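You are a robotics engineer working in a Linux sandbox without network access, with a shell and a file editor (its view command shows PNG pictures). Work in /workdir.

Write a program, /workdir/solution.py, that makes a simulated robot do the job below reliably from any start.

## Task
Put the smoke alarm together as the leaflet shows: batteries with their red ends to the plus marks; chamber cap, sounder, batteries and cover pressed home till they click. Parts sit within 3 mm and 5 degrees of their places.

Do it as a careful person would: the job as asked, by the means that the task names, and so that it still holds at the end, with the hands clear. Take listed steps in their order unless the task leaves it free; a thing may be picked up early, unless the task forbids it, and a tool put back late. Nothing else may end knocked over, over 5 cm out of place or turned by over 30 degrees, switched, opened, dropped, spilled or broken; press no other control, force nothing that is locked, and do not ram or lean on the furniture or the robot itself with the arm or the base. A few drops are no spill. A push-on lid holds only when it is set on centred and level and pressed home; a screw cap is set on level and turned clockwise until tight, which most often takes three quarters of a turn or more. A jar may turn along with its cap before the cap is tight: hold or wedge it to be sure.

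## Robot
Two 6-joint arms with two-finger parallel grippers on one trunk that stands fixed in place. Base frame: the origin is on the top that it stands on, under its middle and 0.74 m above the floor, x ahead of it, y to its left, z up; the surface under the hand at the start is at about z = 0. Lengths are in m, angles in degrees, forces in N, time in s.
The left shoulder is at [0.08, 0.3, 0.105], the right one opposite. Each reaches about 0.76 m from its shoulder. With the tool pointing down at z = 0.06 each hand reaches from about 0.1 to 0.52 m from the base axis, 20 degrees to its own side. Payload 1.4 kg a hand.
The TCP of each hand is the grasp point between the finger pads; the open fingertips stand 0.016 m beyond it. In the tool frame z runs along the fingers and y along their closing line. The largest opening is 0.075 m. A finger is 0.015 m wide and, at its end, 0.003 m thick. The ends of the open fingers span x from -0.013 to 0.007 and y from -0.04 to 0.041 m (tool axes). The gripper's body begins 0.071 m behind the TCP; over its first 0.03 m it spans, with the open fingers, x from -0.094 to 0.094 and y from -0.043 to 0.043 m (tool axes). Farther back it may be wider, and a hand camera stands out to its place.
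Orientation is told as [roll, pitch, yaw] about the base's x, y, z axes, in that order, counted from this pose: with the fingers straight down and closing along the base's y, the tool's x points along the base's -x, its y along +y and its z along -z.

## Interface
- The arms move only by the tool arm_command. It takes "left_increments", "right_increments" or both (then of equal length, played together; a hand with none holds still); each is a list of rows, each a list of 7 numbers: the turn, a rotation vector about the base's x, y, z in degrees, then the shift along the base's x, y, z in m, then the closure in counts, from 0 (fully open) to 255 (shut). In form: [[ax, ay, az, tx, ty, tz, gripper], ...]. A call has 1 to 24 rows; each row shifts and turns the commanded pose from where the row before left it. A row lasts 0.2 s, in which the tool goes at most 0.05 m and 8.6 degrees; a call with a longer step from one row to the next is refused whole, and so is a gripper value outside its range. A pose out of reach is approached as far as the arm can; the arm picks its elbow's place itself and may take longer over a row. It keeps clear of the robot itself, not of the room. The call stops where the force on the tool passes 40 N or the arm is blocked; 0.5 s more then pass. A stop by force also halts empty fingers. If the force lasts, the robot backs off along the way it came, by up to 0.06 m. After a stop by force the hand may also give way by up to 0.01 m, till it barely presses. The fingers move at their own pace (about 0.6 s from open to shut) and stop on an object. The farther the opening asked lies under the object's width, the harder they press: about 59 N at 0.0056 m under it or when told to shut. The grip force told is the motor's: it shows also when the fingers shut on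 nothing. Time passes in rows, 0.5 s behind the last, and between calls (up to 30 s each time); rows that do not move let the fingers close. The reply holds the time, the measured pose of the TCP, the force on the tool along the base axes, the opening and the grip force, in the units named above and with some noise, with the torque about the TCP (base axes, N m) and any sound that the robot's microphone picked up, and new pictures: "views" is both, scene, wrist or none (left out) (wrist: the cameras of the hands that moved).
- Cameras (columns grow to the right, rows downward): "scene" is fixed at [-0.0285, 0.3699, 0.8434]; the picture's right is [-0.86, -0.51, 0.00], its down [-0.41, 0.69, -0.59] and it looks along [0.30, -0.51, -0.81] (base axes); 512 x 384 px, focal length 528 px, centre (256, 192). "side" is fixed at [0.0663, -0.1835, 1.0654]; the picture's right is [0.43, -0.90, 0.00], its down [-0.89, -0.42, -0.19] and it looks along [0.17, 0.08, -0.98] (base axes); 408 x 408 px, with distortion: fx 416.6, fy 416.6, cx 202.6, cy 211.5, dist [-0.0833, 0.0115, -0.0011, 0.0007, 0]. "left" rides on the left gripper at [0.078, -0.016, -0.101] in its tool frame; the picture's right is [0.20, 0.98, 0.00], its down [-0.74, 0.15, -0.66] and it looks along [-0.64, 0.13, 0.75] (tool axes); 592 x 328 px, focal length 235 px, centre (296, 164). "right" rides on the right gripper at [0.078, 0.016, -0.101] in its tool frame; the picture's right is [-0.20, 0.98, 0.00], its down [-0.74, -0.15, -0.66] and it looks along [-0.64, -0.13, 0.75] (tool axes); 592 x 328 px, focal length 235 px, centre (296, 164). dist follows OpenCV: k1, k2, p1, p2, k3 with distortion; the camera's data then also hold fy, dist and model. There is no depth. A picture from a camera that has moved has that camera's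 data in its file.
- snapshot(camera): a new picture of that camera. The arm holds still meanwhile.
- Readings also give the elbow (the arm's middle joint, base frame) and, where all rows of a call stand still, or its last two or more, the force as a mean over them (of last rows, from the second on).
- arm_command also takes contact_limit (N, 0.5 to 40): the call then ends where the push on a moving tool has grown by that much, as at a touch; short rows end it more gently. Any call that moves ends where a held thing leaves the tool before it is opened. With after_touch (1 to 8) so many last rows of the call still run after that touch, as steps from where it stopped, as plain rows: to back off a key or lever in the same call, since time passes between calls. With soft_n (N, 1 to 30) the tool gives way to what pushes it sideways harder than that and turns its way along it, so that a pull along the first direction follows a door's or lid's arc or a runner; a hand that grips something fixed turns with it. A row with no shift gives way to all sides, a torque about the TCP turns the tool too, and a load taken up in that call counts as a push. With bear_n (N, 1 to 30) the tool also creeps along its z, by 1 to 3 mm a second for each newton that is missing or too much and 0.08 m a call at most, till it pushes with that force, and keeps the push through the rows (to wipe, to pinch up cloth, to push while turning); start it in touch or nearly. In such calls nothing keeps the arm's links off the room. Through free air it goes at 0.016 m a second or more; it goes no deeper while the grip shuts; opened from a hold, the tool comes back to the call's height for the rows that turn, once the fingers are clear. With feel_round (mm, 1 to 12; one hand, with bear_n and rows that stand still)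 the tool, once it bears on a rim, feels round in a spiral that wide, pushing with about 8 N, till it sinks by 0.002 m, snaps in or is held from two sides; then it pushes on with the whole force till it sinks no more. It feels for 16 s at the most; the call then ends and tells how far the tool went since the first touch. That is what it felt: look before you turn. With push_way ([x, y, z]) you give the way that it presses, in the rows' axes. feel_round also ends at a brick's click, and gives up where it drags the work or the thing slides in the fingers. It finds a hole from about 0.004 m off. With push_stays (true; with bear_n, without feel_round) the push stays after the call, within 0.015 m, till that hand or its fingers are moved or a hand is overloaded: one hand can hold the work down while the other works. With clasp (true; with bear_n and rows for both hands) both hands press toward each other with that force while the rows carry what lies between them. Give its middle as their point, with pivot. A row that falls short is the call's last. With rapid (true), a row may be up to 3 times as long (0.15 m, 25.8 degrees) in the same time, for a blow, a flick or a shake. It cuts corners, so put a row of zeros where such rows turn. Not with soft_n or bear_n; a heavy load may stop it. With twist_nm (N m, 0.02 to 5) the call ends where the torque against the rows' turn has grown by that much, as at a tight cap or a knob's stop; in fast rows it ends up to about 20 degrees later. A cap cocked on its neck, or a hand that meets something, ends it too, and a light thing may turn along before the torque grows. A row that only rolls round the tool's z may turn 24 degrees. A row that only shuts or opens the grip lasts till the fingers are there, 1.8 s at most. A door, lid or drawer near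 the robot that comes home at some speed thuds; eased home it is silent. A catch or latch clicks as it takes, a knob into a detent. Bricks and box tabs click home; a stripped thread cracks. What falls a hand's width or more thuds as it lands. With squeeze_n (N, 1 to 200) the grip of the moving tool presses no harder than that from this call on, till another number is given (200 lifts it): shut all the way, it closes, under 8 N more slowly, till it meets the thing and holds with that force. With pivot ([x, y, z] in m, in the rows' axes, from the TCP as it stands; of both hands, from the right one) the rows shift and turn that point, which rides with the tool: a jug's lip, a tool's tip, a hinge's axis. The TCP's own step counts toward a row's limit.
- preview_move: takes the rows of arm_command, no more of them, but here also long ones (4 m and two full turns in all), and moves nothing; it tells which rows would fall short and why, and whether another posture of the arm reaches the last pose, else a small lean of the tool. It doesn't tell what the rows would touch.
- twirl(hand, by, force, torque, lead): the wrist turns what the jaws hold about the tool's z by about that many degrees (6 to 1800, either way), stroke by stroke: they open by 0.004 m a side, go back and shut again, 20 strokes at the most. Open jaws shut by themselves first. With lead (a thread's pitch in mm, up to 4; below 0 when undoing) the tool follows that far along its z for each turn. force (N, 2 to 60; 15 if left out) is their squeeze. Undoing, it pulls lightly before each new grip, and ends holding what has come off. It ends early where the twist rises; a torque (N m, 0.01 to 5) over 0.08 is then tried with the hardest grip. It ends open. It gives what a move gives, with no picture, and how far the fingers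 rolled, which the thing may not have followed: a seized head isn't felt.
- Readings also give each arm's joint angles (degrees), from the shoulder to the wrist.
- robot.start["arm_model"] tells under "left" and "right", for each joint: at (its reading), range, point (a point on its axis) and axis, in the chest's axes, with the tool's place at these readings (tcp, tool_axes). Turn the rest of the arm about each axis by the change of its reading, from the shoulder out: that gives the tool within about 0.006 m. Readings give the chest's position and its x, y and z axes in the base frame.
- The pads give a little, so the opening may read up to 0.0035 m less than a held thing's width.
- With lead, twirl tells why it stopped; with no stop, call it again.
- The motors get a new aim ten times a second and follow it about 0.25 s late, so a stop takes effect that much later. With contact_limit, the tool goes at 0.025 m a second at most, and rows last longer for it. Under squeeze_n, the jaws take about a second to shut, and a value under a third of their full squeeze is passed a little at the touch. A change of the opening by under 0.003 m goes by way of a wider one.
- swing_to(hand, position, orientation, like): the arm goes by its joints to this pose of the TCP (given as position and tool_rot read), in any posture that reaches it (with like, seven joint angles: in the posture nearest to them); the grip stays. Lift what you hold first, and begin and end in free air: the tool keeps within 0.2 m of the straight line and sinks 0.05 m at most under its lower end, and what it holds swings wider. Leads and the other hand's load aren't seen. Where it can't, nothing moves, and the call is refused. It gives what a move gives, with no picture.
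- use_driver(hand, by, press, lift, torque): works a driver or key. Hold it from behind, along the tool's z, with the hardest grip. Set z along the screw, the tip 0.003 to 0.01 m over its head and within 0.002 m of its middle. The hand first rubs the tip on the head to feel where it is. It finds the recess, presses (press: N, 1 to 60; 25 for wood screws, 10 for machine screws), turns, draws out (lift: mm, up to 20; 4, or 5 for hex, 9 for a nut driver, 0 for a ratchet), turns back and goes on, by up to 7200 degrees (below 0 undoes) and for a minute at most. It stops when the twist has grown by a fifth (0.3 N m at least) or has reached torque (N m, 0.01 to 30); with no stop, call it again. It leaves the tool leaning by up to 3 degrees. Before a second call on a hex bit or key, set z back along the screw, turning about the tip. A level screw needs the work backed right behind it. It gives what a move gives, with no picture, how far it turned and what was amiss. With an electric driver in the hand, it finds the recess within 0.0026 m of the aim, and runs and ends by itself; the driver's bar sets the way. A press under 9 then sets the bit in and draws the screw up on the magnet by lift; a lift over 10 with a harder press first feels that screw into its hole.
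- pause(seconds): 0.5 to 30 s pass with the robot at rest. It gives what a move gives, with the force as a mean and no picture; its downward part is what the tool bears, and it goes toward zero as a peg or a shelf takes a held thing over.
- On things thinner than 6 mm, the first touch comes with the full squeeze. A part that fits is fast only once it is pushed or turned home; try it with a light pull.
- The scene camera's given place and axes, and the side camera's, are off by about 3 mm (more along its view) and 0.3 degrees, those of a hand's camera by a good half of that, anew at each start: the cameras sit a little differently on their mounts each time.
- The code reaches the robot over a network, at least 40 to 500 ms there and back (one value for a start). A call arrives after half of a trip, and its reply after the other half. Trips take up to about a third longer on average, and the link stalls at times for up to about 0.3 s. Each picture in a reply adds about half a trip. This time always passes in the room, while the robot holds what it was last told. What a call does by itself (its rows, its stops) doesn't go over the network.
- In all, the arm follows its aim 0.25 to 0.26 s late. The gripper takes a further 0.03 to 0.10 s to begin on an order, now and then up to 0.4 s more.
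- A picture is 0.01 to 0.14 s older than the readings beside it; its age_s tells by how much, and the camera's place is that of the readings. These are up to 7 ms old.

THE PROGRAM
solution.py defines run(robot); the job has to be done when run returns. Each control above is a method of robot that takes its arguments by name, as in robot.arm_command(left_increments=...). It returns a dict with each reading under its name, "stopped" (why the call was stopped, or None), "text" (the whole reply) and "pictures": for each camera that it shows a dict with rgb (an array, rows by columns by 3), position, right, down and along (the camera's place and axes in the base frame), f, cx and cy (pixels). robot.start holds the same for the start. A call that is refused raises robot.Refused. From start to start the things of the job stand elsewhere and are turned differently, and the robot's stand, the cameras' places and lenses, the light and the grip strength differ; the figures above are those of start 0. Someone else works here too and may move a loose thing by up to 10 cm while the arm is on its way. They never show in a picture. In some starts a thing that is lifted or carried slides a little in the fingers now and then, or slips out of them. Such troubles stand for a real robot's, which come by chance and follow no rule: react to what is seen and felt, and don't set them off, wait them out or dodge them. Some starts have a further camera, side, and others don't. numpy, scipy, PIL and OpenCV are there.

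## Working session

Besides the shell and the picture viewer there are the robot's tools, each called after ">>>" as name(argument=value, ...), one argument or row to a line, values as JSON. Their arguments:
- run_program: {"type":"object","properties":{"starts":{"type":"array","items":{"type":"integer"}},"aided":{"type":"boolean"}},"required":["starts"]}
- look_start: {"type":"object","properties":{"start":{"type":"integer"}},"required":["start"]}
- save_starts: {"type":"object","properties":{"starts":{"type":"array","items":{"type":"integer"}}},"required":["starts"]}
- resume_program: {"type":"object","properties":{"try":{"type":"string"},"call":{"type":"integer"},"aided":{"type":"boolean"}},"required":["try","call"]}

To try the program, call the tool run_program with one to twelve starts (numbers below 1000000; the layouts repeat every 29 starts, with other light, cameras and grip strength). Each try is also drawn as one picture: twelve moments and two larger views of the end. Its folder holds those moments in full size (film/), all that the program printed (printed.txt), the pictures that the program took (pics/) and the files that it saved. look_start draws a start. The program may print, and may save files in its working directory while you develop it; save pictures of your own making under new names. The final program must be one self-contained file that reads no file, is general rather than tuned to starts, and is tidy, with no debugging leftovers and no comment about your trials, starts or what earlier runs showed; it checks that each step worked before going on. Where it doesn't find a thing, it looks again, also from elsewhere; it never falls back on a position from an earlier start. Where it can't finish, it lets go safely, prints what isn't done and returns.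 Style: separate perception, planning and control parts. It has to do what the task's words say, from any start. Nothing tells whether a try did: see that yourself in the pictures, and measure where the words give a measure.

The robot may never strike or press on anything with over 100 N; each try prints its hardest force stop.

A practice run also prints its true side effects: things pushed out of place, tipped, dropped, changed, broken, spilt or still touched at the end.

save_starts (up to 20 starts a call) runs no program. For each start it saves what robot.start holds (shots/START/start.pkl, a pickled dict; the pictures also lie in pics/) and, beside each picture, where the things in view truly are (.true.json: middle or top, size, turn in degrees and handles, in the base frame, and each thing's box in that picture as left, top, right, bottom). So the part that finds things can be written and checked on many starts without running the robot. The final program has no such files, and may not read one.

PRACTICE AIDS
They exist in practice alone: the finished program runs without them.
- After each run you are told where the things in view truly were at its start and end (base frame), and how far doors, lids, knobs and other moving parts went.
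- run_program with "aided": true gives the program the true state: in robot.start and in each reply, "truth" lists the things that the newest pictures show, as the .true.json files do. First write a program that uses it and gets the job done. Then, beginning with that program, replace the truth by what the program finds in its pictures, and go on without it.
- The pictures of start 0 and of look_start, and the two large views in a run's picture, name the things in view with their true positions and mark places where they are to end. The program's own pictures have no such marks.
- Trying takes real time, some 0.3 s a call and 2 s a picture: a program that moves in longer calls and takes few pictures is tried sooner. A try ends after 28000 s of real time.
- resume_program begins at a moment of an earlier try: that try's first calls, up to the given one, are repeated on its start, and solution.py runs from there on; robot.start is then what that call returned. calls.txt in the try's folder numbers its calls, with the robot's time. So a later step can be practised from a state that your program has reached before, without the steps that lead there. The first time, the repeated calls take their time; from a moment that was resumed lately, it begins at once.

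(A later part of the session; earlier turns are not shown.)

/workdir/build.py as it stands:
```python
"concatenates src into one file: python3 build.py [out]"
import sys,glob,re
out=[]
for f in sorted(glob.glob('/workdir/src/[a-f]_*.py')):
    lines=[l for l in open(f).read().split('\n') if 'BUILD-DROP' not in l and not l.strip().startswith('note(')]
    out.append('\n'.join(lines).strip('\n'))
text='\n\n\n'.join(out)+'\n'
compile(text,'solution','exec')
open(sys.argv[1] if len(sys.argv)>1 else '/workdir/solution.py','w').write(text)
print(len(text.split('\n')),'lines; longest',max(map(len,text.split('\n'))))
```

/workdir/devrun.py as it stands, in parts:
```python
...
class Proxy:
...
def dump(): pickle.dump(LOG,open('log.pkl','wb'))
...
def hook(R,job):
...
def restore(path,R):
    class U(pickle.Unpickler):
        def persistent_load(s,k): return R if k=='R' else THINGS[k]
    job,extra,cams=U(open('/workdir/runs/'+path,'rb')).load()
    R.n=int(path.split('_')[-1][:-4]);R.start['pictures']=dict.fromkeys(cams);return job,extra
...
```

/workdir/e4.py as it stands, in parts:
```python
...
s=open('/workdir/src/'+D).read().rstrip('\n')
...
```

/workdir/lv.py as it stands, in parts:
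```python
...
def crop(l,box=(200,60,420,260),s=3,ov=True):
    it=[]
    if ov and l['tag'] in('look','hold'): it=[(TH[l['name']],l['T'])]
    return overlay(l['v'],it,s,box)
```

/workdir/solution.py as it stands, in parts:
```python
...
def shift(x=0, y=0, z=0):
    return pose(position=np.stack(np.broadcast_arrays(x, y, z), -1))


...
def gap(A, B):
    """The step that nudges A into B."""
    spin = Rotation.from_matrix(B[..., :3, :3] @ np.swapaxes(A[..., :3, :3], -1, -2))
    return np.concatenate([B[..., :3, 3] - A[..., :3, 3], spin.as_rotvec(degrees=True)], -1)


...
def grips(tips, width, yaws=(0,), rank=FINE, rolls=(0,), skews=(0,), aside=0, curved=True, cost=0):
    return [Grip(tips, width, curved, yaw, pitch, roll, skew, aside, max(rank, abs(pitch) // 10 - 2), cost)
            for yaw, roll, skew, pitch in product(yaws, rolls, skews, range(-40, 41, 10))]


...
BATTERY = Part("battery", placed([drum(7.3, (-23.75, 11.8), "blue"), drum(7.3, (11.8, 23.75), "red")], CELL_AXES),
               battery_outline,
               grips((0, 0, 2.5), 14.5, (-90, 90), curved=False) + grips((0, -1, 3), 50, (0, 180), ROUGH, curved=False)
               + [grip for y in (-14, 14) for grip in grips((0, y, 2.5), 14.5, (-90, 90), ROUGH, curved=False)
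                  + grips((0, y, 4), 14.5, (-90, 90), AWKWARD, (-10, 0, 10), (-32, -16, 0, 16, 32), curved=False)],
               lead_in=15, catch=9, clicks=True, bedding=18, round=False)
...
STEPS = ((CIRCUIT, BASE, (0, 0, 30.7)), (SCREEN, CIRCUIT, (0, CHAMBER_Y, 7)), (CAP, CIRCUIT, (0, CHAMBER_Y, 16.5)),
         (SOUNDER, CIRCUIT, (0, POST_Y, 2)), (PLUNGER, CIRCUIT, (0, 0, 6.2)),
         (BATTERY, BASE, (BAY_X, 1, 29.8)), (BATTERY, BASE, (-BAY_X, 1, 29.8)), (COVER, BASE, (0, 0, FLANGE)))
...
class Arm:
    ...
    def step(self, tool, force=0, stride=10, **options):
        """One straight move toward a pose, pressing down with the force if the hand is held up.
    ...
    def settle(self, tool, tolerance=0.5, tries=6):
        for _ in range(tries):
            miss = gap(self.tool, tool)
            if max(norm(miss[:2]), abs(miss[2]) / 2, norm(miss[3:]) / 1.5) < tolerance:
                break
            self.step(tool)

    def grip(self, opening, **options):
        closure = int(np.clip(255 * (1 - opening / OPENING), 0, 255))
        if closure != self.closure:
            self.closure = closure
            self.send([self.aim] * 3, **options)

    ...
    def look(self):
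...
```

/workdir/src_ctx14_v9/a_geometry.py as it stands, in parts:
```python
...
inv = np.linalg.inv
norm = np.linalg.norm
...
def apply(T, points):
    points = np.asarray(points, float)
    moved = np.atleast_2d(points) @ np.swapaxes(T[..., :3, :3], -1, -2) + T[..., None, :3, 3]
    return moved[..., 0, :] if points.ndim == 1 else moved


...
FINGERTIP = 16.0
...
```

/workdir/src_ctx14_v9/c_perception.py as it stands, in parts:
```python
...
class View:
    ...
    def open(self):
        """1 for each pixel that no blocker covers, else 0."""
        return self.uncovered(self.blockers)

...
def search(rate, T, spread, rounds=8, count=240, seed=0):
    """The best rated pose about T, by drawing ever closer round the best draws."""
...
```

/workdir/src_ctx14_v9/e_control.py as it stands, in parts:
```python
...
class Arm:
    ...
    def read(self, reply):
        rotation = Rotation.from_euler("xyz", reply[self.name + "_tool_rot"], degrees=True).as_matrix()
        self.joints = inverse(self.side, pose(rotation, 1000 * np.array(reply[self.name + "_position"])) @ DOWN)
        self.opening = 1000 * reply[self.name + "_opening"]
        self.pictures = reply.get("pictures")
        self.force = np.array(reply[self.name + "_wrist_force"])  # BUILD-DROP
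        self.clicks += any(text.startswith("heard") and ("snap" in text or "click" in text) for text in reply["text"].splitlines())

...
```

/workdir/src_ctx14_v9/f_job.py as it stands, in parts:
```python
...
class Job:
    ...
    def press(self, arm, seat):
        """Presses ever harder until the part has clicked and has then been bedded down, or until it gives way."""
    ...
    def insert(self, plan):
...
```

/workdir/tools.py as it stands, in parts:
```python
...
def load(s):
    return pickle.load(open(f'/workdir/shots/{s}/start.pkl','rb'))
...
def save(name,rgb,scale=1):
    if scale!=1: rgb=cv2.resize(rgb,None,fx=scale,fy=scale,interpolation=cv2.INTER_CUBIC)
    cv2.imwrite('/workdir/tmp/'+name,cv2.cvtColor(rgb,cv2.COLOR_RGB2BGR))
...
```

```bash
cd /workdir && cat tmp/peek.py; echo ----; cat tmp/window.py; echo ----; cat tmp/dev_solution.py; echo; cat summ.py; echo; python3 - <<'E'
import json,glob
f=sorted(glob.glob('/workdir/shots/*/pics/*.true.json'))[0]
print(json.dumps([t for t in json.load(open(f)) if 'batt' in str(t)],indent=0)[:1500] if isinstance(json.load(open(f)),list) else str(json.load(open(f)))[:1500])
E
```

```text
import pickle
def run(robot):
    s=robot.start
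    d=robot.snapshot(camera='left')
    print({k:v for k,v in s.items() if k.startswith('left_')},[(t['centre'],t.get('yaw'),t['tilt']) for t in d.get('truth',[]) if t['name']=='circuit board'])
----
import sys,os; sys.path.insert(0,'/workdir')
from devrun import *
def run(robot):
    arm=Arm(robot,'left');arm.closure=68;arm.relax(robot.start)
    T=standing(567.6,73.2,182,-1)
    def see():
        nonlocal T
        v=arm.look();T,sh=locate(v,CIRCUIT,T,4);return apply(inv(T)@arm.tool,(3,0,16))
    g=Grip((0,-32,12),31,-90,-20)
    for f in (4,7,10,3,2,1,0,-1,-2):
        see();arm.settle(T@shift(y=f)@g.T,0.6,4);p=see()
        arm.grip(0);o=arm.opening
        print(f,(p+(0,32,0)).round(1),'opening %.1f'%o,(see()+(0,32,0)).round(1) if o>20 else '')
        if o<20: break
        arm.grip(55)
----
import sys,os; sys.path.insert(0,'/workdir')
from devrun import *
import f_job
def run(robot):
    s=int(os.getcwd().split('start')[-1])
    if 200<=s<300: f_job.find_base=lambda views: None
    drive(robot,None,('side',) if 100<=s<200 else ())

import sys,glob,re
for d in sorted(glob.glob('/workdir/runs/%s_start*'%sys.argv[1]),key=lambda d:int(d.split('start')[-1])):
    t=open(d+'/dev.txt').read();s=int(d.split('start')[-1])
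    print(s,'L%d'%(s%29),'DONE' if '\nDONE' in t else 'FAIL','snaps',t.count('heard: snap'),'relays',t.count('RELAY'),re.findall(r'END calls (\d+)',t),[re.sub(r'Setback: (the )?','',l).strip()[:60] for l in t.split('\n') if 'Setback:' in l][:8],[l.strip()[:110] for l in t.split('\n') if l.startswith('   !') and 'snap' not in l][:4])

{'time_s': 0.0, 'things': [{'name': 'circuit board', 'centre': [0.252, -0.23, 0.013], 'size': [0.106, 0.042, 0.026], 'yaw': 44.0, 'tilt': 0, 'foot_top_z': [0.0, 0.026]}, {'name': 'insect screen', 'centre': [0.095, -0.014, 0.005], 'size': [0.038, 0.038, 0.01], 'yaw': 168.0, 'tilt': 0, 'foot_top_z': [0.0, 0.01]}, {'name': 'red test plunger', 'centre': [0.225, 0.164, 0.022], 'size': [0.016, 0.016, 0.043], 'yaw': -65.0, 'tilt': 0, 'foot_top_z': [0.0, 0.043]}, {'name': 'chamber cap', 'centre': [0.202, 0.113, 0.006], 'size': [0.038, 0.038, 0.012], 'yaw': 44.0, 'tilt': 0, 'foot_top_z': [0.0, 0.012]}, {'name': 'sounder', 'centre': [0.397, 0.027, 0.008], 'size': [0.03, 0.03, 0.016], 'yaw': -58.0, 'tilt': 0, 'foot_top_z': [0.0, 0.016], 'box': [50, 21, 90, 54]}, {'name': 'blue battery', 'centre': [0.286, -0.334, 0.007], 'size': [0.05, 0.014, 0.015], 'yaw': 104.0, 'tilt': 0, 'foot_top_z': [0.0, 0.015]}, {'name': 'blue battery', 'centre': [0.531, -0.083, 0.007], 'size': [0.05, 0.014, 0.015], 'yaw': 51.0, 'tilt': 0, 'foot_top_z': [0.0, 0.015], 'box': [49, 92, 91, 113]}, {'name': 'alarm cover', 'centre': [0.594, -0.237, 0.027], 'size': [0.142, 0.142, 0.054], 'yaw': 132.0, 'tilt': 0, 'foot_top_z': [0.0, 0.055], 'box': [0, 94, 68, 150]}, {'name': 'battery rest', 'centre': [0.382, -0.219, 0.006], 'size': [0.07, 0.068, 0.011], 'yaw': -45.0, 'tilt': 0, 'foot_top_z': [0.0, 0.011]}, {'name': 'leaflet', 'centre': [0.529, 0.136, 0.133], 'size': [0.42, 0.193, 0.265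], 'yaw': -46.0, 'tilt': 0, 'foot_to
```

```bash
cd /workdir && grep -n "===== battery" -A200 runs/079_start528/dev.txt | cut -c1-220 | sed -n 1,110p
```

```text
143:===== battery
144-183 t=268 cpu=26 PLAN left battery RELAY from [  50. -203.   -0.] to [-105. -175.   -0.] merit 22.0 open 38 tips [ 0.  14.   2.5] cost 2.0
145-187 stock hover battery:2/1(t0.8,d11) battery:4/0(t0.7,d4) cover:4(t0.5,d11) rest:10(t0.7,d4) leaflet:2
146-187 look battery [-4.53  0.16  9.17  0.    0.07 -1.06] 0.91 
147-189 look battery [-0.59  0.93 -0.88 -0.   -0.17  0.03] 0.91 
148-191 look battery [ 0.84  1.69 -0.48 -0.   -0.06  0.33] 0.91 
149-199  hold [ 0.82  0.33 -0.06  0.    0.58  0.15] 0.89 at [16.71  0.36 18.42] open 13.2 true [  42.5 -195.2   29. ] yaw -179.0 tilt 2 span [21. 37.]
150-202  hold [ 0.01 -0.08 -0.1  -0.   -0.04 -0.43] 0.86 at [16.72  0.28 18.32] open 13.2 true [ -99.6 -173.9   23. ] yaw -134.0 tilt 2 span [15. 30.]
151-203    lower [ 0.03  1.69 13.52  0.11  0.14  0.11] F [0.1 0.9 0.9]
152-204    lower [ 0.39  0.54 10.93  0.03  0.07  0.01] F [-0.1  0.6  0.8]
153-205    lower [-0.06 -0.29  8.85 -0.04  0.01 -0.2 ] F [0.7 0.2 1.3]
154-206    lower [-0.54  0.3   5.6   0.03  0.08 -0.19] F [ 0.4 -0.1  1.5]
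155-207    lower [-0.07 -0.76  3.61  0.03  0.08 -0.19] F [-0.2  0.9  1.9]
156-208    lower [ 1.15  0.08  1.92 -0.04  0.01  0.  ] F [-0.1 -0.3  2.8]
157-209    lower [ 0.72 -0.14  1.76 -0.11  0.08  0.01] F [ 1.  -0.9  3.5]
158-210    lower [ 0.38 -0.14  1.6  -0.18  0.15 -0.09] F [0.8 0.1 3.7]
159-212 t=308 cpu=27 PLAN left battery final from [-105. -175.   -0.] to [44.  1. 30.] merit 17.6 open 38 tips [0.  0.  2.5] cost 0.0
160-217 stock hover battery:7/2(t0.8,d6) battery:3/1(t0.9,d4) cover:14(t0.6,d8) rest:5(t0.7,d4) leaflet:2
161-217 look battery [ 0.7   1.38  2.95  0.11 -0.11  0.8 ] 0.89 
162-219 look battery [ 0.23  1.13 -0.31  0.08 -0.08  0.25] 0.93 
163-221 look battery [ 0.26  0.59 -0.59  0.12 -0.12  0.01] 0.92 
164-227  hold [-0.34  0.53 -0.31  0.    0.32 -0.31] 0.97 at [ 3.    0.51 19.08] open 13.2 true [ -99.6 -174.9   26. ] yaw -135.0 tilt 3 span [18. 33.]
165-230  hold [ 0.08 -0.2  -0.22 -0.   -0.07 -0.41] 0.79 at [ 3.08  0.3  18.86] open 13.2 true [44.5  0.8 65. ] yaw -91.0 tilt 3 span [57. 73.]
166-230  bearings [ 0.64 -0.45  0.13 -0.06  0.51 -0.29]
167-232  hold [-0.05  0.17 -0.34  0.    0.06  0.05] 0.85 at [ 3.03  0.48 18.52] open 13.2 true [44.5  0.8 55. ] yaw -90.0 tilt 3 span [47. 63.]
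168-232  bearings [ 0.29 -0.14 -0.03 -0.02  0.02 -0.05]
169-236    lower [-0.11  0.4  14.9   0.1  -0.04  0.16] F [0.9 0.3 0.5]
170-237    lower [ 0.16 -0.47 13.1   0.1  -0.14  0.16] F [-0.2 -0.4  1. ]
171-238    lower [-0.82 -0.07  9.26  0.21  0.06  0.16] F [-2.6  0.6 -0.1]
172-239    lower [ 0.29 -0.38  8.13 -0.11 -0.03 -0.13] F [-0.8 -1.3  1.4]
173-240    lower [-0.02 -0.46  7.13 -0.11 -0.13 -0.13] F [-1.5  0.5  2.5]
174-241    lower [ 0.04 -0.26  6.64 -0.11 -0.03 -0.13] F [-0.7 -0.6  3.7]
175-242    lower [ 0.03 -0.59  6.43 -0.21 -0.03 -0.13] F [ 0.6 -1.3  3.9]
176-243  hold [ 0.27 -0.14  0.02 -0.16  1.79  0.86] 1.00 at [ 3.31  0.34 18.55] open 13.2 true [43.5 -0.2 43. ] yaw -90.0 tilt 3 span [34. 51.]
177-243  bearings [0.47 0.04 0.29 0.06 0.07 0.1 ]
178-244    press 6 [-0.28 -1.01  5.67  0.16 -0.01 -0.24] F [ 3.2 -2.3  4.5]
179-   ! 245 arm_command None ['heard: snap']
180-245    press 10 [-0.99 -0.9   1.45  0.08  0.49 -0.04] F [-2.6 -0.5  7.1]
181-246    press 14 [-0.88 -1.16  1.01 -0.13  0.1  -0.03] F [ 1.6 -3.  13.4]
182-247    press 18 [-1.02 -0.98 -0.88  0.09  0.99  0.04] F [-3.1 -0.7 15.6]
183-248 CLOSE battery ['advance', 'insert', 'press', 'step'] {'base': np.float64(-10.9), 'circuit board': np.float64(-6.8), 'insect screen': np.float64(-4.5), 'chamber cap': np.float64(-10.0), 'plunger': np.float64(-7.9)
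184-249  hold [-0.21  0.07 -0.13  0.    0.09  0.45] 0.66 at [ 3.09  0.41 18.41] open 13.2 true [43.5 -0.2 37. ] yaw -90.0 tilt 4 span [29. 45.]
185-249  bearings [ 0.28  0.33 -0.35 -0.01 -0.06  0.09]
186-249    seated [ 0.02 -0.58  0.96  0.47  0.61 -0.41] F [-0.8  0.3  1.2]
187-252  bearings [-0.55  0.19 -0.47 -0.11  0.07 -0.02]
188-252 look battery [ 0.03  0.14  1.94  0.31 -0.    0.08] 0.73 true [43.5 -0.2 37. ] yaw -90.0 tilt 4 span [29. 45.]
189-checkpoint 252
190:===== battery
191-252 t=364 cpu=30 PLAN left battery final from [-180. -302.   -0.] to [-44.   1.  30.] merit 15.1 open 38 tips [0.  0.  2.5] cost 3.0
192-258 stock hover battery:7/1(t0.8,d4) cover:11(t0.8,d8) rest:5(t0.7,d4) leaflet:?
193-258 look battery [-0.39  4.51  6.91  0.07 -0.    0.28] 0.92 
194-260 look battery [-0.24  1.07 -0.46  0.1  -0.    0.01] 0.96 
195-262 look battery [ 2.03  0.76 -0.37  0.02  0.   -0.04] 0.89 
196-267  hold [-0.03  0.28 -0.21  0.   -0.2   0.43] 1.00 at [ 3.26  0.27 18.04] open 13.3 true [-172.  -296.3   23. ] yaw -92.0 tilt 1 span [16. 31.]
197-270  hold [ 2.21 -0.71  0.1  -0.    0.25  0.21] 0.76 at [ 5.47 -0.44 18.14] open 13.3 true [-44.5   0.4  61. ] yaw -90.0 tilt 14 span [51. 72.]
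198-270  bearings [-0.86  0.05 -0.27  0.11 -0.76  0.12]
199-272  hold [ 0.02  0.23  0.1  -0.    0.09 -0.32] 0.84 at [ 5.49 -0.21 18.24] open 13.3 true [-44.5  -2.6  52. ] yaw -89.0 tilt 15 span [41. 63.]
200-272  bearings [ 0.6  -0.19  0.05 -0.02  0.1   0.01]
201-274    lower [ 0.75  0.7  15.31 -0.08 -0.31  0.11] F [ 1.4 -0.8  0.3]
202-275    lower [ 0.6   0.23 13.17  0.13 -0.02 -0.04] F [0.4 1.2 1. ]
203-276    lower [-0.99  1.48 10.31  0.43  0.07 -0.07] F [ 0.8 -0.9  2. ]
204-277    lower [-0.5   2.03  9.81  0.33  0.07  0.14] F [-1.  -0.6  3.8]
205-278    lower [-1.44  1.64  8.84  0.73  0.17 -0.19] F [-0.4  1.2  4.3]
206-279    lower [-0.95  2.17  8.94  0.63  0.17  0.02] F [0.2 0.3 5.3]
207-280    lower [-1.15  1.98  8.84  0.63  0.17 -0.08] F [-0.6  0.4  4.6]
208-281  hold [-1.6   0.    0.27  0.    1.23  0.43] 0.55 at [ 3.89 -0.21 18.51] open 13.3 true [-44.5  -0.6  42. ] yaw -89.0 tilt 15 span [32. 53.]
209-281  bearings [ 0.63  0.28 -0.03  0.09 -0.09  0.32]
210-282    press 6 [-0.72  2.16  8.31  0.62  0.08  0.34] F [0.  0.5 4.8]
211-   ! 283 arm_command None ['heard: snap']
212-283    press 10 [-1.18  1.64  5.13  0.62  0.08  0.14] F [1.1 0.6 7.7]
213-284    press 14 [-1.27  2.52  4.57  0.63  0.28  0.31] F [ 0.2  0.  13.2]
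214-285    press 18 [-1.27  2.52  4.37  0.63  0.28  0.31] F [ 0.1 -1.  16. ]
215-286 CLOSE battery ['advance', 'insert', 'press', 'step'] {'base': np.float64(-6.6)}
216-287  hold [-0.39  0.05  0.08 -0.   -0.49 -0.39] 0.65 at [ 5.09 -0.15 18.32] open 13.3 true [-44.5  -0.6  39. ] yaw -89.0 tilt 14 span [28. 49.]
217-287  bearings [-0.17 -0.02 -0.01 -0.12  0.11 -0.24]
218-287    seated [-0.64  2.49  5.21  0.6   0.08  0.01] F [-1.  -0.1  1.7]
219-290  bearings [-0.87 -0.01 -0.43 -0.09 -0.04 -0.05]
220-290 look battery [-0.03 -0.32  2.92 -0.82  0.    0.65] 0.73 true [-44.5  -0.6  39. ] yaw -89.0 tilt 14 span [28. 49.]
221-TRUE board[-0.  1. 43.] y-90 t0 z[30. 56.]; screen[  1. -31.  42.] y180 t0 z[37. 47.]; plunger[-0.  1. 58.] y-45 t0 z[36. 79.]; cap[ -0. -31.  53.] y-130 t0 z[47. 59.]; sounder[-1. 33. 40.] y83 t0 z[32. 48.]; battery
222-checkpoint 291
223-===== cover
224-306 calibrated right [ 0.01  0.29  1.61 -0.69 -0.78  0.87  3.61 -2.87  5.42 -0.18 -0.14] [320.49 210.41] -0.2830188176063602
225-306 t=444 cpu=36 PLAN right cover RELAY from [  81. -412.   -0.] to [-140. -245.   -0.] merit 21.9 open 75 tips [ 0.  0. 42.] cost 0.0
226-309 stock hover cover:3(t0.8,d4) rest:1(t0.7,d4) leaflet:3
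227-309 look cover [ 1.17  0.4  -0.89 -0.68  0.15  0.  ] 0.99 
228-311 look cover [-0.91  1.32 -0.15 -0.25 -0.06  0.  ] 0.97 
229-313 look cover [ 0.18  0.36 -0.36  0.08 -0.14  0.  ] 0.93 
230-319  hold [ 0.05 -0.43 -0.82 -0.07 -0.26 -0.  ] 0.88 at [ 3.26 -0.46 56.69] open 52.9 true [  81.5 -401.    40. ] yaw -18.0 tilt 0 span [13. 68.]
231-   ! 321 arm_command stopped in row 14 (right hand): the held thing left the tool; the commanded pose is now the measured one ['stopped in row 14 (right hand): the held thing left the tool; the commanded pose is now 
232-322 Setback: the cover slipped out of the fingers 
233-328 t=475 cpu=38 PLAN left cover final from [  36. -348.   -0.] to [-0. -0. 22.] merit 14.8 open 75 tips [ 0.  0. 42.] cost 3.0
234-332 stock hover cover:7(t0.9,d4) rest:1(t0.7,d4) leaflet:?
235-332 look cover [ 1.25 -1.67  4.14 -0.53 -0.21  0.  ] 0.86 
236-334 look cover [-0.13  0.09  0.65 -0.16  0.03 -0.  ] 0.88 
237-336 look cover [-0.46  0.13 -1.09  0.09  0.04 -0.  ] 0.91 
238-345  hold [ 0.73  0.29 -4.99  0.18  0.04  0.18] 0.94 at [-8.49  0.98 60.74] open 52.6 true [  38.2 -351.2   50. ] yaw 1.0 tilt 3 span [17. 82.]
239-349  hold [-0.02 -0.   -0.2   0.07 -0.05  0.  ] 0.81 at [-8.51  0.98 60.55] open 52.6 true [  5.5  -4.4 118. ] yaw -120.0 tilt 6 span [ 82. 153.]
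240-349  bearings [-1.39  0.01 -0.5  -0.36 -0.27  0.07]
241-350 CLOSE cover ['<lambda>', 'advance', 'insert', 'step'] {'load-base': np.float64(-9.2), 'load-circuit board': np.float64(-17.4), 'load-insect screen': np.float64(-10.9), 'load-chamber cap': np.float64(-14.6), 'load
242-351  hold [ 0.1  -0.02 -0.    0.08  0.22  0.  ] 0.87 at [-8.41  0.96 60.55] open 52.6 true [ 4.5 -1.4 65. ] yaw -120.0 tilt 1 span [37. 93.]
243-351  bearings [ 1.28  0.17  0.69 -0.36 -0.27  0.16]
244-355    lower [ 1.96 -0.35 13.97 -0.2  -0.15 -0.07] F [ 1.9 -0.9 -0.5]
245-356    lower [ 5.07 -2.77 12.44 -0.86 -0.62 -0.19] F [-0.9  0.5 -0.7]
246-357    lower [ 1.7  -0.79 10.97 -0.33 -0.11 -0.25] F [ 1.2 -0.9 -0.2]
247-358    lower [ 1.38 -0.19 10.06 -0.34 -0.12 -0.25] F [ 1.8 -0.5  0.9]
248-359    lower [-0.04 -0.4   6.53 -0.07  0.25 -0.22] F [-1.   1.1 -1.3]
249-360    lower [-0.11 -0.53  5.52 -0.11  0.12 -0.24] F [ 1.  -0.1  0.5]
250-361    lower [ 0.17  1.26  4.61 -0.16  0.2   0.08] F [ 0.9 -0.8  0.1]
251-362    lower [ 0.19  0.63  2.61 -0.2   0.07  0.16] F [ 0.3 -0.6  1.3]
252-363    lower [-0.25 -0.11  2.14 -0.16  0.21  0.08] F [-1.4  1.6  3.1]
```

```bash
cd /workdir; cat > tmp/peek.py <<'E'
def run(robot):
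    for c in ('right','scene'):
        d=robot.snapshot(camera=c)
        print([{k:v for k,v in t.items() if k!='box'} for t in d.get('truth',[]) if t['name']=='blue battery'])
E
cp tmp/peek.py solution.py; sed -n 215,323p runs/080_start536/calls.txt | tr '\n' ';' | sed 's/ s arm_command//g'
```

```text
215 340.1;216 341.1;217 341.7 s preview_move;218 342.6;219 344.2;220 344.5 s preview_move;221 349.1;222 350.0;223 353.2;224 354.2;225 356.6;226 357.6;227 358.9;228 360.1;229 361.3;230 362.4;231 363.6;232 364.8;233 366.3;234 368.5;235 369.5;236 370.1 s preview_move;237 374.3;238 375.2;239 376.8;240 377.8;241 379.4;242 380.6;243 381.8;244 382.9;245 384.1;246 385.2;247 386.4;248 387.6;249 388.7;250 389.9;251 391.1;252 392.0;253 393.6;254 395.4;255 397.1;256 398.9;257 400.6;258 401.8;259 404.4;260 405.4;261 408.0;262 409.0;263 410.6;264 411.7;265 412.9;266 414.7;267 415.9;268 417.0;269 418.2;270 419.3;271 420.5;272 421.7;273 422.8;274 424.0;275 425.1;276 426.1;277 427.7;278 429.4;279 431.2;280 432.4;281 434.7;282 435.7;283 437.4;284 439.6;285 440.5;286 441.1 s preview_move;287 442.6;288 444.4;289 444.7 s preview_move;290 448.4;291 449.4;292 451.2;293 452.2;294 454.0;295 454.9;296 456.2;297 457.8;298 459.8;299 460.8;300 461.5 s preview_move;301 467.0;302 469.0;303 469.9;304 473.0;305 473.9;306 475.3;307 476.5;308 477.6;309 478.8;310 480.0;311 481.1;312 482.3;313 483.4;314 484.6;315 485.6;316 487.0;317 488.7;318 489.7;319 491.5;320 493.6;321 494.6;322 495.2 s preview_move;323 498.7;
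```

>>> resume_program(
  try="080_start536",
  call=285,
  aided=true,
)

```text
start 536: the program ran to its end; ended at 442 s after 2 calls; force stops 0; side effects: none; picture: runs/081_start536/film.png
truly, at the start (base frame, m): circuit board middle [0.298, -0.008, 0.013], turned -21.0 degrees; insect screen middle [0.125, -0.17, 0.005], turned 54.0 degrees; red test plunger middle [0.184, 0.115, 0.022], turned -47.0 degrees; chamber cap middle [0.408, -0.063, 0.006], turned -72.0 degrees; sounder middle [0.307, -0.084, 0.008], turned -126.0 degrees; blue battery middle [0.144, -0.269, 0.007], turned -21.0 degrees; blue battery middle [0.452, -0.335, 0.007], turned -131.0 degrees; alarm cover middle [0.414, -0.497, 0.027], turned -86.0 degrees; battery rest middle [0.265, -0.425, 0.006], turned -90.0 degrees; leaflet middle [0.622, -0.217, 0.133], turned -93.0 degrees
truly, at the end (base frame, m): circuit board middle [0.32, -0.241, 0.043], turned -90.0 degrees; insect screen middle [0.321, -0.273, 0.042], turned -22.0 degrees; red test plunger middle [0.32, -0.241, 0.058], turned 59.0 degrees; chamber cap middle [0.32, -0.273, 0.053], turned -88.0 degrees; sounder middle [0.32, -0.209, 0.04], turned -140.0 degrees; blue battery middle [0.276, -0.24, 0.039], turned -90.0 degrees; blue battery middle [0.364, -0.24, 0.037], turned -90.0 degrees; alarm cover middle [0.414, -0.497, 0.027], turned -86.0 degrees; battery rest middle [0.265, -0.425, 0.006], turned -90.0 degrees; leaflet middle [0.622, -0.217, 0.133], turned -93.0 degrees
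[{'name': 'blue battery', 'centre': [0.276, -0.24, 0.039], 'size': [0.05, 0.014, 0.015], 'yaw': -90.0, 'tilt': 4, 'foot_top_z': [0.031, 0.047]}, {'name': 'blue battery', 'centre': [0.364, -0.24, 0.037], 'size': [0.05, 0.014, 0.015], 'yaw': -90.0, 'tilt': 5, 'foot_top_z': [0.029, 0.045]}]
[{'name': 'blue battery', 'centre': [0.276, -0.24, 0.039], 'size': [0.05, 0.014, 0.015], 'yaw': -90.0, 'tilt': 4, 'foot_top_z': [0.031, 0.047]}, {'name': 'blue battery', 'centre': [0.364, -0.24, 0.037], 'size': [0.05, 0.014, 0.015], 'yaw': -90.0, 'tilt': 5, 'foot_top_z': [0.029, 0.045]}]
```

```bash
cd /workdir && python3 build.py >/dev/null && cat > x1.py <<'E'
import glob,re,numpy as np
rows=[]
for f in sorted(glob.glob('runs/*/dev.txt')):
    L=open(f).read().split('\n')
    if int(f[5:8])<29: continue
    plan=None;hold=None;seated=None;press=[]
    for l in L:
        if 'PLAN' in l: plan=l;press=[]
        if plan and 'battery final' in plan:
            if ' hold ' in l: hold=l
            if 'press' in l and 'CLOSE' not in l: press.append(l)
            if 'seated' in l: seated=l
            m=re.search(r'look battery \[(.*?)\] (\S+) true \[(.*?)\] yaw (\S+) tilt (\d+) span \[(.*?)\]',l)
            if m:
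                v=lambda s:np.array(s.split(),float)
                sp=v(m[6]);t=int(m[5]);s=v(re.search(r'seated \[(.*?)\]',seated)[1]);h=v(re.search(r'at \[(.*?)\]',hold)[1])
                pz=v(re.search(r'press \d+ \[(.*?)\]',press[-1])[1])
                ps=np.radians(np.arange(0,t+.01,0.1));r=np.sqrt(np.maximum(np.radians(t)**2-ps**2,0))
                p=np.degrees(ps[np.argmin(abs(50*np.sin(ps)+14.5*np.sin(r)+14.5*np.cos(np.radians(t))-(sp[1]-sp[0])))])
                rows.append((f[5:-8],v(m[3])[2],t,sp,p,v(m[1])[2],s[:3],pz[2],h,plan.split('cost')[-1],len(press)))
print(len(rows))
for r in rows:
    if r[1]>=38.5 or r[4]>2.2 or r[6][2]>3.3: print(r[0],'z',r[1],'tilt',r[2],r[3],'pitch %.1f'%r[4],'seen %.1f'%r[5],'seated',r[6],'pz',r[7],'hold',r[8],'cost',r[9],r[10])
for z in (37,38,39):
    a=np.array([(r[5],r[6][2],r[7]) for r in rows if round(r[1])==z]);print(z,len(a),np.percentile(a,(0,10,50,90,100),axis=0).round(1).T.tolist())
E
python3 x1.py
```

```text
64
043_start151 z 38.0 tilt 3 [30. 46.] pitch 0.9 seen 1.7 seated [-0.17  1.9   3.72] pz 2.63 hold [ 3.61  0.1  18.66] cost  3.0 4
079_start528 z 39.0 tilt 14 [28. 49.] pitch 4.1 seen 2.9 seated [-0.64  2.49  5.21] pz 4.37 hold [ 5.09 -0.15 18.32] cost  3.0 4
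37 61 [[-1.4, -1.0, 0.5, 1.9, 2.2], [-1.7, 0.4, 1.3, 2.1, 2.5], [-4.3, -0.9, -0.0, 1.1, 1.8]]
38 2 [[-0.6, -0.3, 0.6, 1.4, 1.7], [1.7, 1.9, 2.7, 3.5, 3.7], [-0.7, -0.4, 1.0, 2.3, 2.6]]
39 1 [[2.9, 2.9, 2.9, 2.9, 2.9], [5.2, 5.2, 5.2, 5.2, 5.2], [4.4, 4.4, 4.4, 4.4, 4.4]]
```

```bash
cd /workdir && python3 - <<'E'
from PIL import Image
import numpy as np
ims=[np.array(Image.open(f'runs/080_start536/pics/{k}_right.png').convert('RGB').crop((196,40,416,240)).resize((440,400),Image.LANCZOS)) for k in (273,277,279,291,300,302,317,323)]
Image.fromarray(np.vstack([np.hstack(ims[:4]),np.hstack(ims[4:])])).save('tmp/a.png')
E
```

```text
(no output)
```

View /workdir/tmp/a.png

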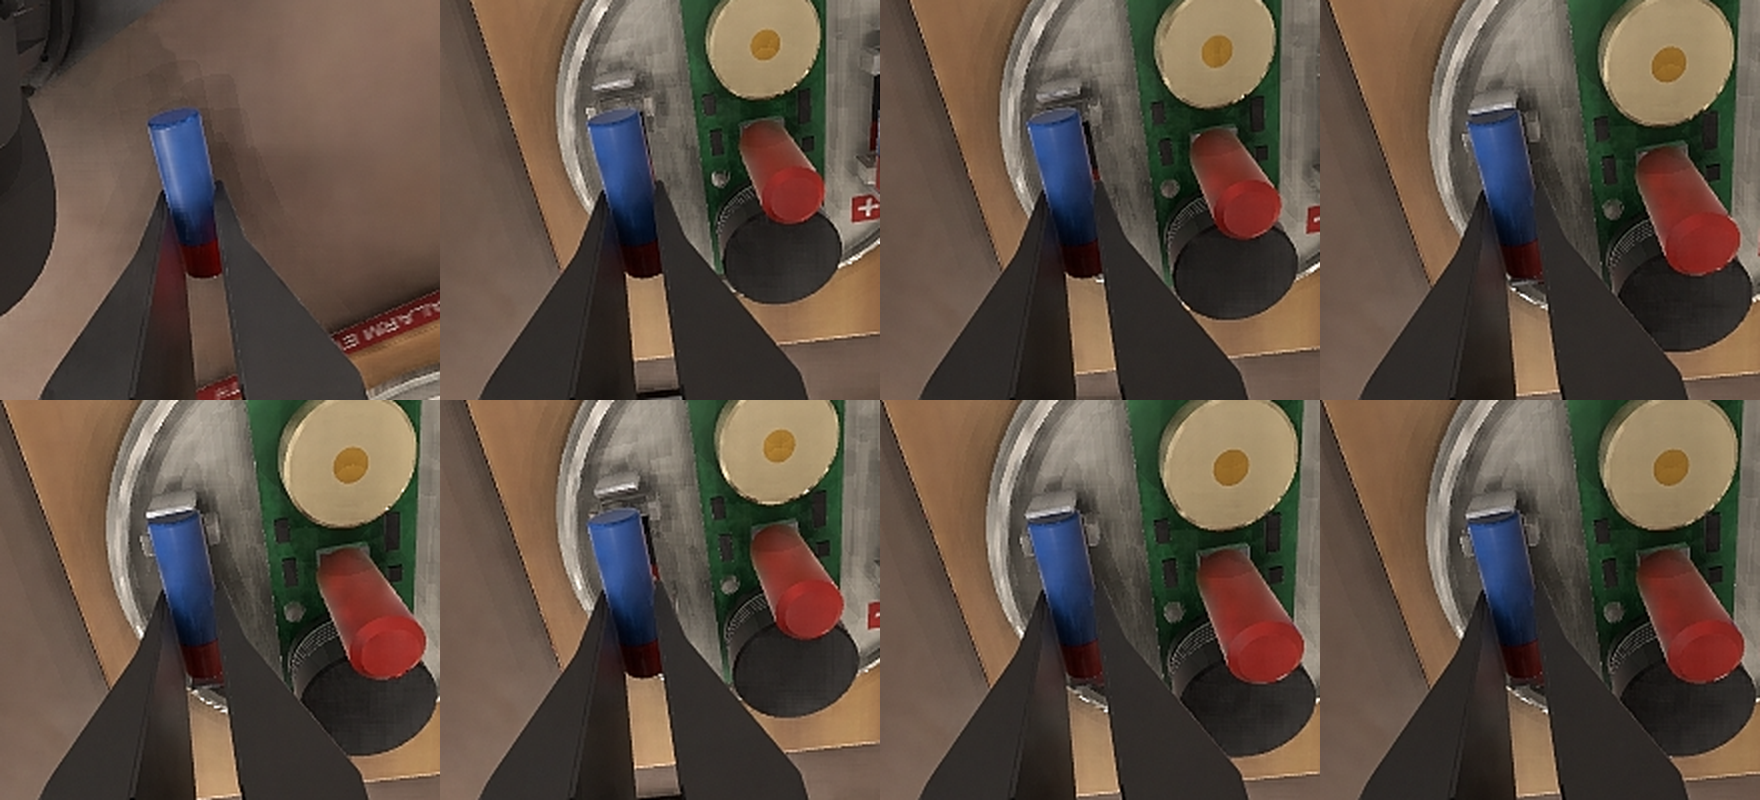

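```bash
cd /workdir && ls runs/*/log.pkl | wc -l; du -sh runs | tail -1; grep -n "FINGERTIP" src/a_geometry.py | head -3; cat > x2.py <<'E'
import glob,re,numpy as np,pickle,sys
sys.path.insert(0,'src')
from dv import *
from f_job import *
rows=[]
for f in sorted(glob.glob('runs/*/log.pkl')):
    if int(f[5:8])<24: continue
    try: L=pickle.load(open(f,'rb'))
    except Exception as e: continue
    hold=None;C=None
    for e in L:
        if not isinstance(e,dict): continue
        if e.get('tag')=='hold' and e['name']=='battery': hold=e
        if e.get('tag')=='bearings' and e['name']=='battery' and e['T'] is not None: C=e
        if e.get('tag')=='look' and e['name']=='battery' and e.get('seated') and hold is not None and e.get('truth') and C:
            seat=e['guess'];c=[t for t in e['truth'] if t['name']=='blue battery']
            if not c: continue
            t=min(c,key=lambda t:norm(1000*np.array(t['centre'])-seat[:3,3]))
            tool=inv(seat)@C['T']@inv(hold['mount'])
            p=np.degrees(np.arcsin(tool[2,0]));s=np.sign(tool[1,0])
            tip=apply(tool,(3,0,FINGERTIP));back=apply(tool,(-10,0,4))
            rows.append((f[5:-8],round(1000*t['centre'][2]),t['tilt'],np.round(1000*np.array(t['foot_top_z'])),p,s,tip,back));hold=None
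pickle.dump(rows,open('tmp/bat.pkl','wb'))
print(len(rows))
for r in rows:
    if r[1]>=38: print(r[0],r[1],r[2],r[3],'pitch %.0f s %d'%(r[4],r[5]),'tip',r[6].round(1),'back',r[7].round(1))
for lo,hi in ((-40,-15),(-15,-5),(-5,5),(5,15),(15,40)):
    for s in (-1,1): print(lo,hi,s,np.bincount([min(r[1],40)-36 for r in rows if lo<r[4]<=hi and r[5]==s and r[1]>=36],minlength=5))
E
time python3 x2.py
```

```text
72
3.9G	runs
158:FINGERTIP = 16.0
38
024_start14 38 4 [30. 46.] pitch 10 s 1 tip [-0.1  1.   3.6] back [  0.1 -13.8  13.3]
025_start22 38 5 [29. 46.] pitch -1 s 1 tip [0.7 1.2 4.1] back [  0.5 -11.7  16.3]
029_start23 38 3 [29. 46.] pitch 0 s 1 tip [0.1 0.9 3.6] back [  0.2 -12.2  15.6]
032_start333 38 8 [29. 48.] pitch 5 s 1 tip [0.2 0.1 3.3] back [  0.3 -13.8  14.2]
079_start528 39 14 [28. 49.] pitch -10 s 1 tip [-0.4  0.4  7.8] back [ -0.3 -10.4  21.8]
-40 -15 -1 [0 0 0 0 0]
-40 -15 1 [0 0 0 0 0]
-15 -5 -1 [0 2 0 0 0]
-15 -5 1 [0 1 0 1 0]
-5 5 -1 [ 0 11  0  0  0]
-5 5 1 [ 0 18  3  0  0]
5 15 -1 [0 0 0 0 0]
5 15 1 [0 1 1 0 0]
15 40 -1 [0 0 0 0 0]
15 40 1 [0 0 0 0 0]
real	0m2.141s
user	0m0.892s
sys	0m0.683s
```

```bash
cd /workdir && ls runs/079_start528/*.pkl | tr '\n' ' '; cat > tmp/bed_test.py <<'E'
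import sys,os; sys.path.insert(0,'/workdir')
from devrun import *
def run(robot):
    R=Proxy(robot);job,k=restore('079_start528/state_291.pkl',R);hook(R,job)
    arm=job.working;seat=job.bench.seat(*STEPS[6][1:])
    def show(tag):
        arm.look();t=min((t for t in R.truth if t['name']=='blue battery'),key=lambda t:norm(1000*np.array(t['centre'])-seat[:3,3]))
        print(tag,t['centre'],t['tilt'],t['foot_top_z'],'tip',apply(inv(seat)@arm.tool,(3,0,16)).round(1),arm.force,round(arm.opening,1))
    show('start')
    g=min(BATTERY.grips[:18],key=lambda g:norm(gap(seat@g.T,arm.tool)[3:]))
    arm.settle(shift(z=3)@seat@g.T,0.6);arm.grip(0);show('regrip')
    for f in (10,18,26):
        arm.step(shift(z=-1)@arm.tool,force=f);show('press %d'%f)
    arm.step(arm.tool,force=1);arm.grip(22);show('open')
    arm.step(shift(z=20)@seat@g.T);arm.grip(0)
    for y in (0,-10,10):
        arm.settle(seat@shift(0,y,16)@g.T,0.5)
        for f in (2,6,12,18):
            arm.step(seat@shift(0,y,13)@g.T,force=f)
        show('poke %d'%y);arm.step(arm.tool,force=1);arm.step(seat@shift(0,y,20)@g.T);show(' after')
E
cp tmp/bed_test.py solution.py
```

```text
runs/079_start528/log.pkl runs/079_start528/state_120.pkl runs/079_start528/state_153.pkl runs/079_start528/state_17.pkl runs/079_start528/state_183.pkl runs/079_start528/state_252.pkl runs/079_start528/state_291.pkl runs/079_start528/state_46.pkl runs/079_start528/state_82.pkl 
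```

>>> resume_program(
  try="079_start528",
  call=291,
  aided=true,
)

```text
start 528: the program ran to its end; ended at 484 s after 53 calls; force stops 0; side effects: none; picture: runs/082_start528/film.png
truly, at the start (base frame, m): circuit board middle [0.27, 0.459, 0.013], turned -135.0 degrees; insect screen middle [0.428, 0.546, 0.005], turned -104.0 degrees; red test plunger middle [0.175, 0.555, 0.022], turned 122.0 degrees; chamber cap middle [0.159, 0.258, 0.006], turned -84.0 degrees; sounder middle [0.161, 0.13, 0.008], turned -7.0 degrees; blue battery middle [0.364, 0.013, 0.013], turned -179.0 degrees; blue battery middle [0.146, -0.088, 0.007], turned -91.0 degrees; alarm cover middle [0.401, -0.19, 0.027], turned -18.0 degrees; leaflet middle [0.587, 0.28, 0.133], turned -78.0 degrees; battery rest middle [0.332, 0.04, 0.006], turned -84.0 degrees
truly, at the end (base frame, m): circuit board middle [0.32, 0.211, 0.043], turned -90.0 degrees; insect screen middle [0.321, 0.179, 0.042], turned 180.0 degrees; red test plunger middle [0.32, 0.211, 0.058], turned -45.0 degrees; chamber cap middle [0.32, 0.179, 0.053], turned -130.0 degrees; sounder middle [0.32, 0.243, 0.04], turned 83.0 degrees; blue battery middle [0.364, 0.21, 0.037], turned -90.0 degrees; blue battery middle [0.276, 0.21, 0.037], turned -90.0 degrees; alarm cover middle [0.401, -0.19, 0.027], turned -18.0 degrees; battery rest middle [0.332, 0.042, 0.006], turned -84.0 degrees; leaflet middle [0.587, 0.28, 0.133], turned -78.0 degrees; white pizza box lid flap middle [0.21, -0.682, 0.002], turned to 0.0 degrees (shut 90.0, open 0.0)
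truly, parts that move: white pizza box lid flap turns from 90 (shut) to 0 (open) degrees: 0 at the start, 0 to 0 on the way, 0 at the end
start [0.276, 0.21, 0.039] 14 [0.028, 0.049] tip [-1.6  1.  32.2] [-0.4 -0.1 -1. ] 22.1
regrip [0.276, 0.21, 0.039] 14 [0.028, 0.049] tip [-0.9 -0.5  5.1] [-0.4  0.1  3.5] 12.9
press 10 [0.276, 0.21, 0.038] 14 [0.028, 0.049] tip [-1.5 -0.1  4.7] [-0.8  0.5  8.1] 12.9
press 18 [0.276, 0.21, 0.037] 14 [0.028, 0.046] tip [-2.3 -0.9  2.8] [-1.  -0.2 13.6] 12.9
press 26 [0.276, 0.21, 0.037] 14 [0.028, 0.046] tip [-3.4 -0.4 -0.2] [-0.3  0.5 22.9] 12.8
open [0.276, 0.21, 0.037] 14 [0.028, 0.046] tip [-1.5 -0.8  3.2] [-0.9  0.4  1.1] 22.2
poke 0 [0.276, 0.21, 0.037] 12 [0.028, 0.046] tip [-2.1  0.4 14.6] [-1.  -0.3 15.4] 0.0
 after [0.276, 0.21, 0.037] 11 [0.029, 0.046] tip [-0.2 -0.3 23.4] [ 0.5  0.9 -1.3] 0.0
poke -10 [0.276, 0.21, 0.037] 11 [0.029, 0.046] tip [-0.4 -9.2 14.5] [ 0.1 -1.6 15.4] 0.0
 after [0.276, 0.21, 0.037] 11 [0.029, 0.046] tip [ -0.3 -10.2  22. ] [ 0.4  0.4 -2.4] 0.0
poke 10 [0.276, 0.21, 0.037] 10 [0.029, 0.046] tip [-1.2 10.8 14.6] [ 0.6 -2.4 16. ] 0.0
 after [0.276, 0.21, 0.037] 10 [0.029, 0.046] tip [-0.5  9.9 22.4] [ 1.   0.3 -2.2] 0.0
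```

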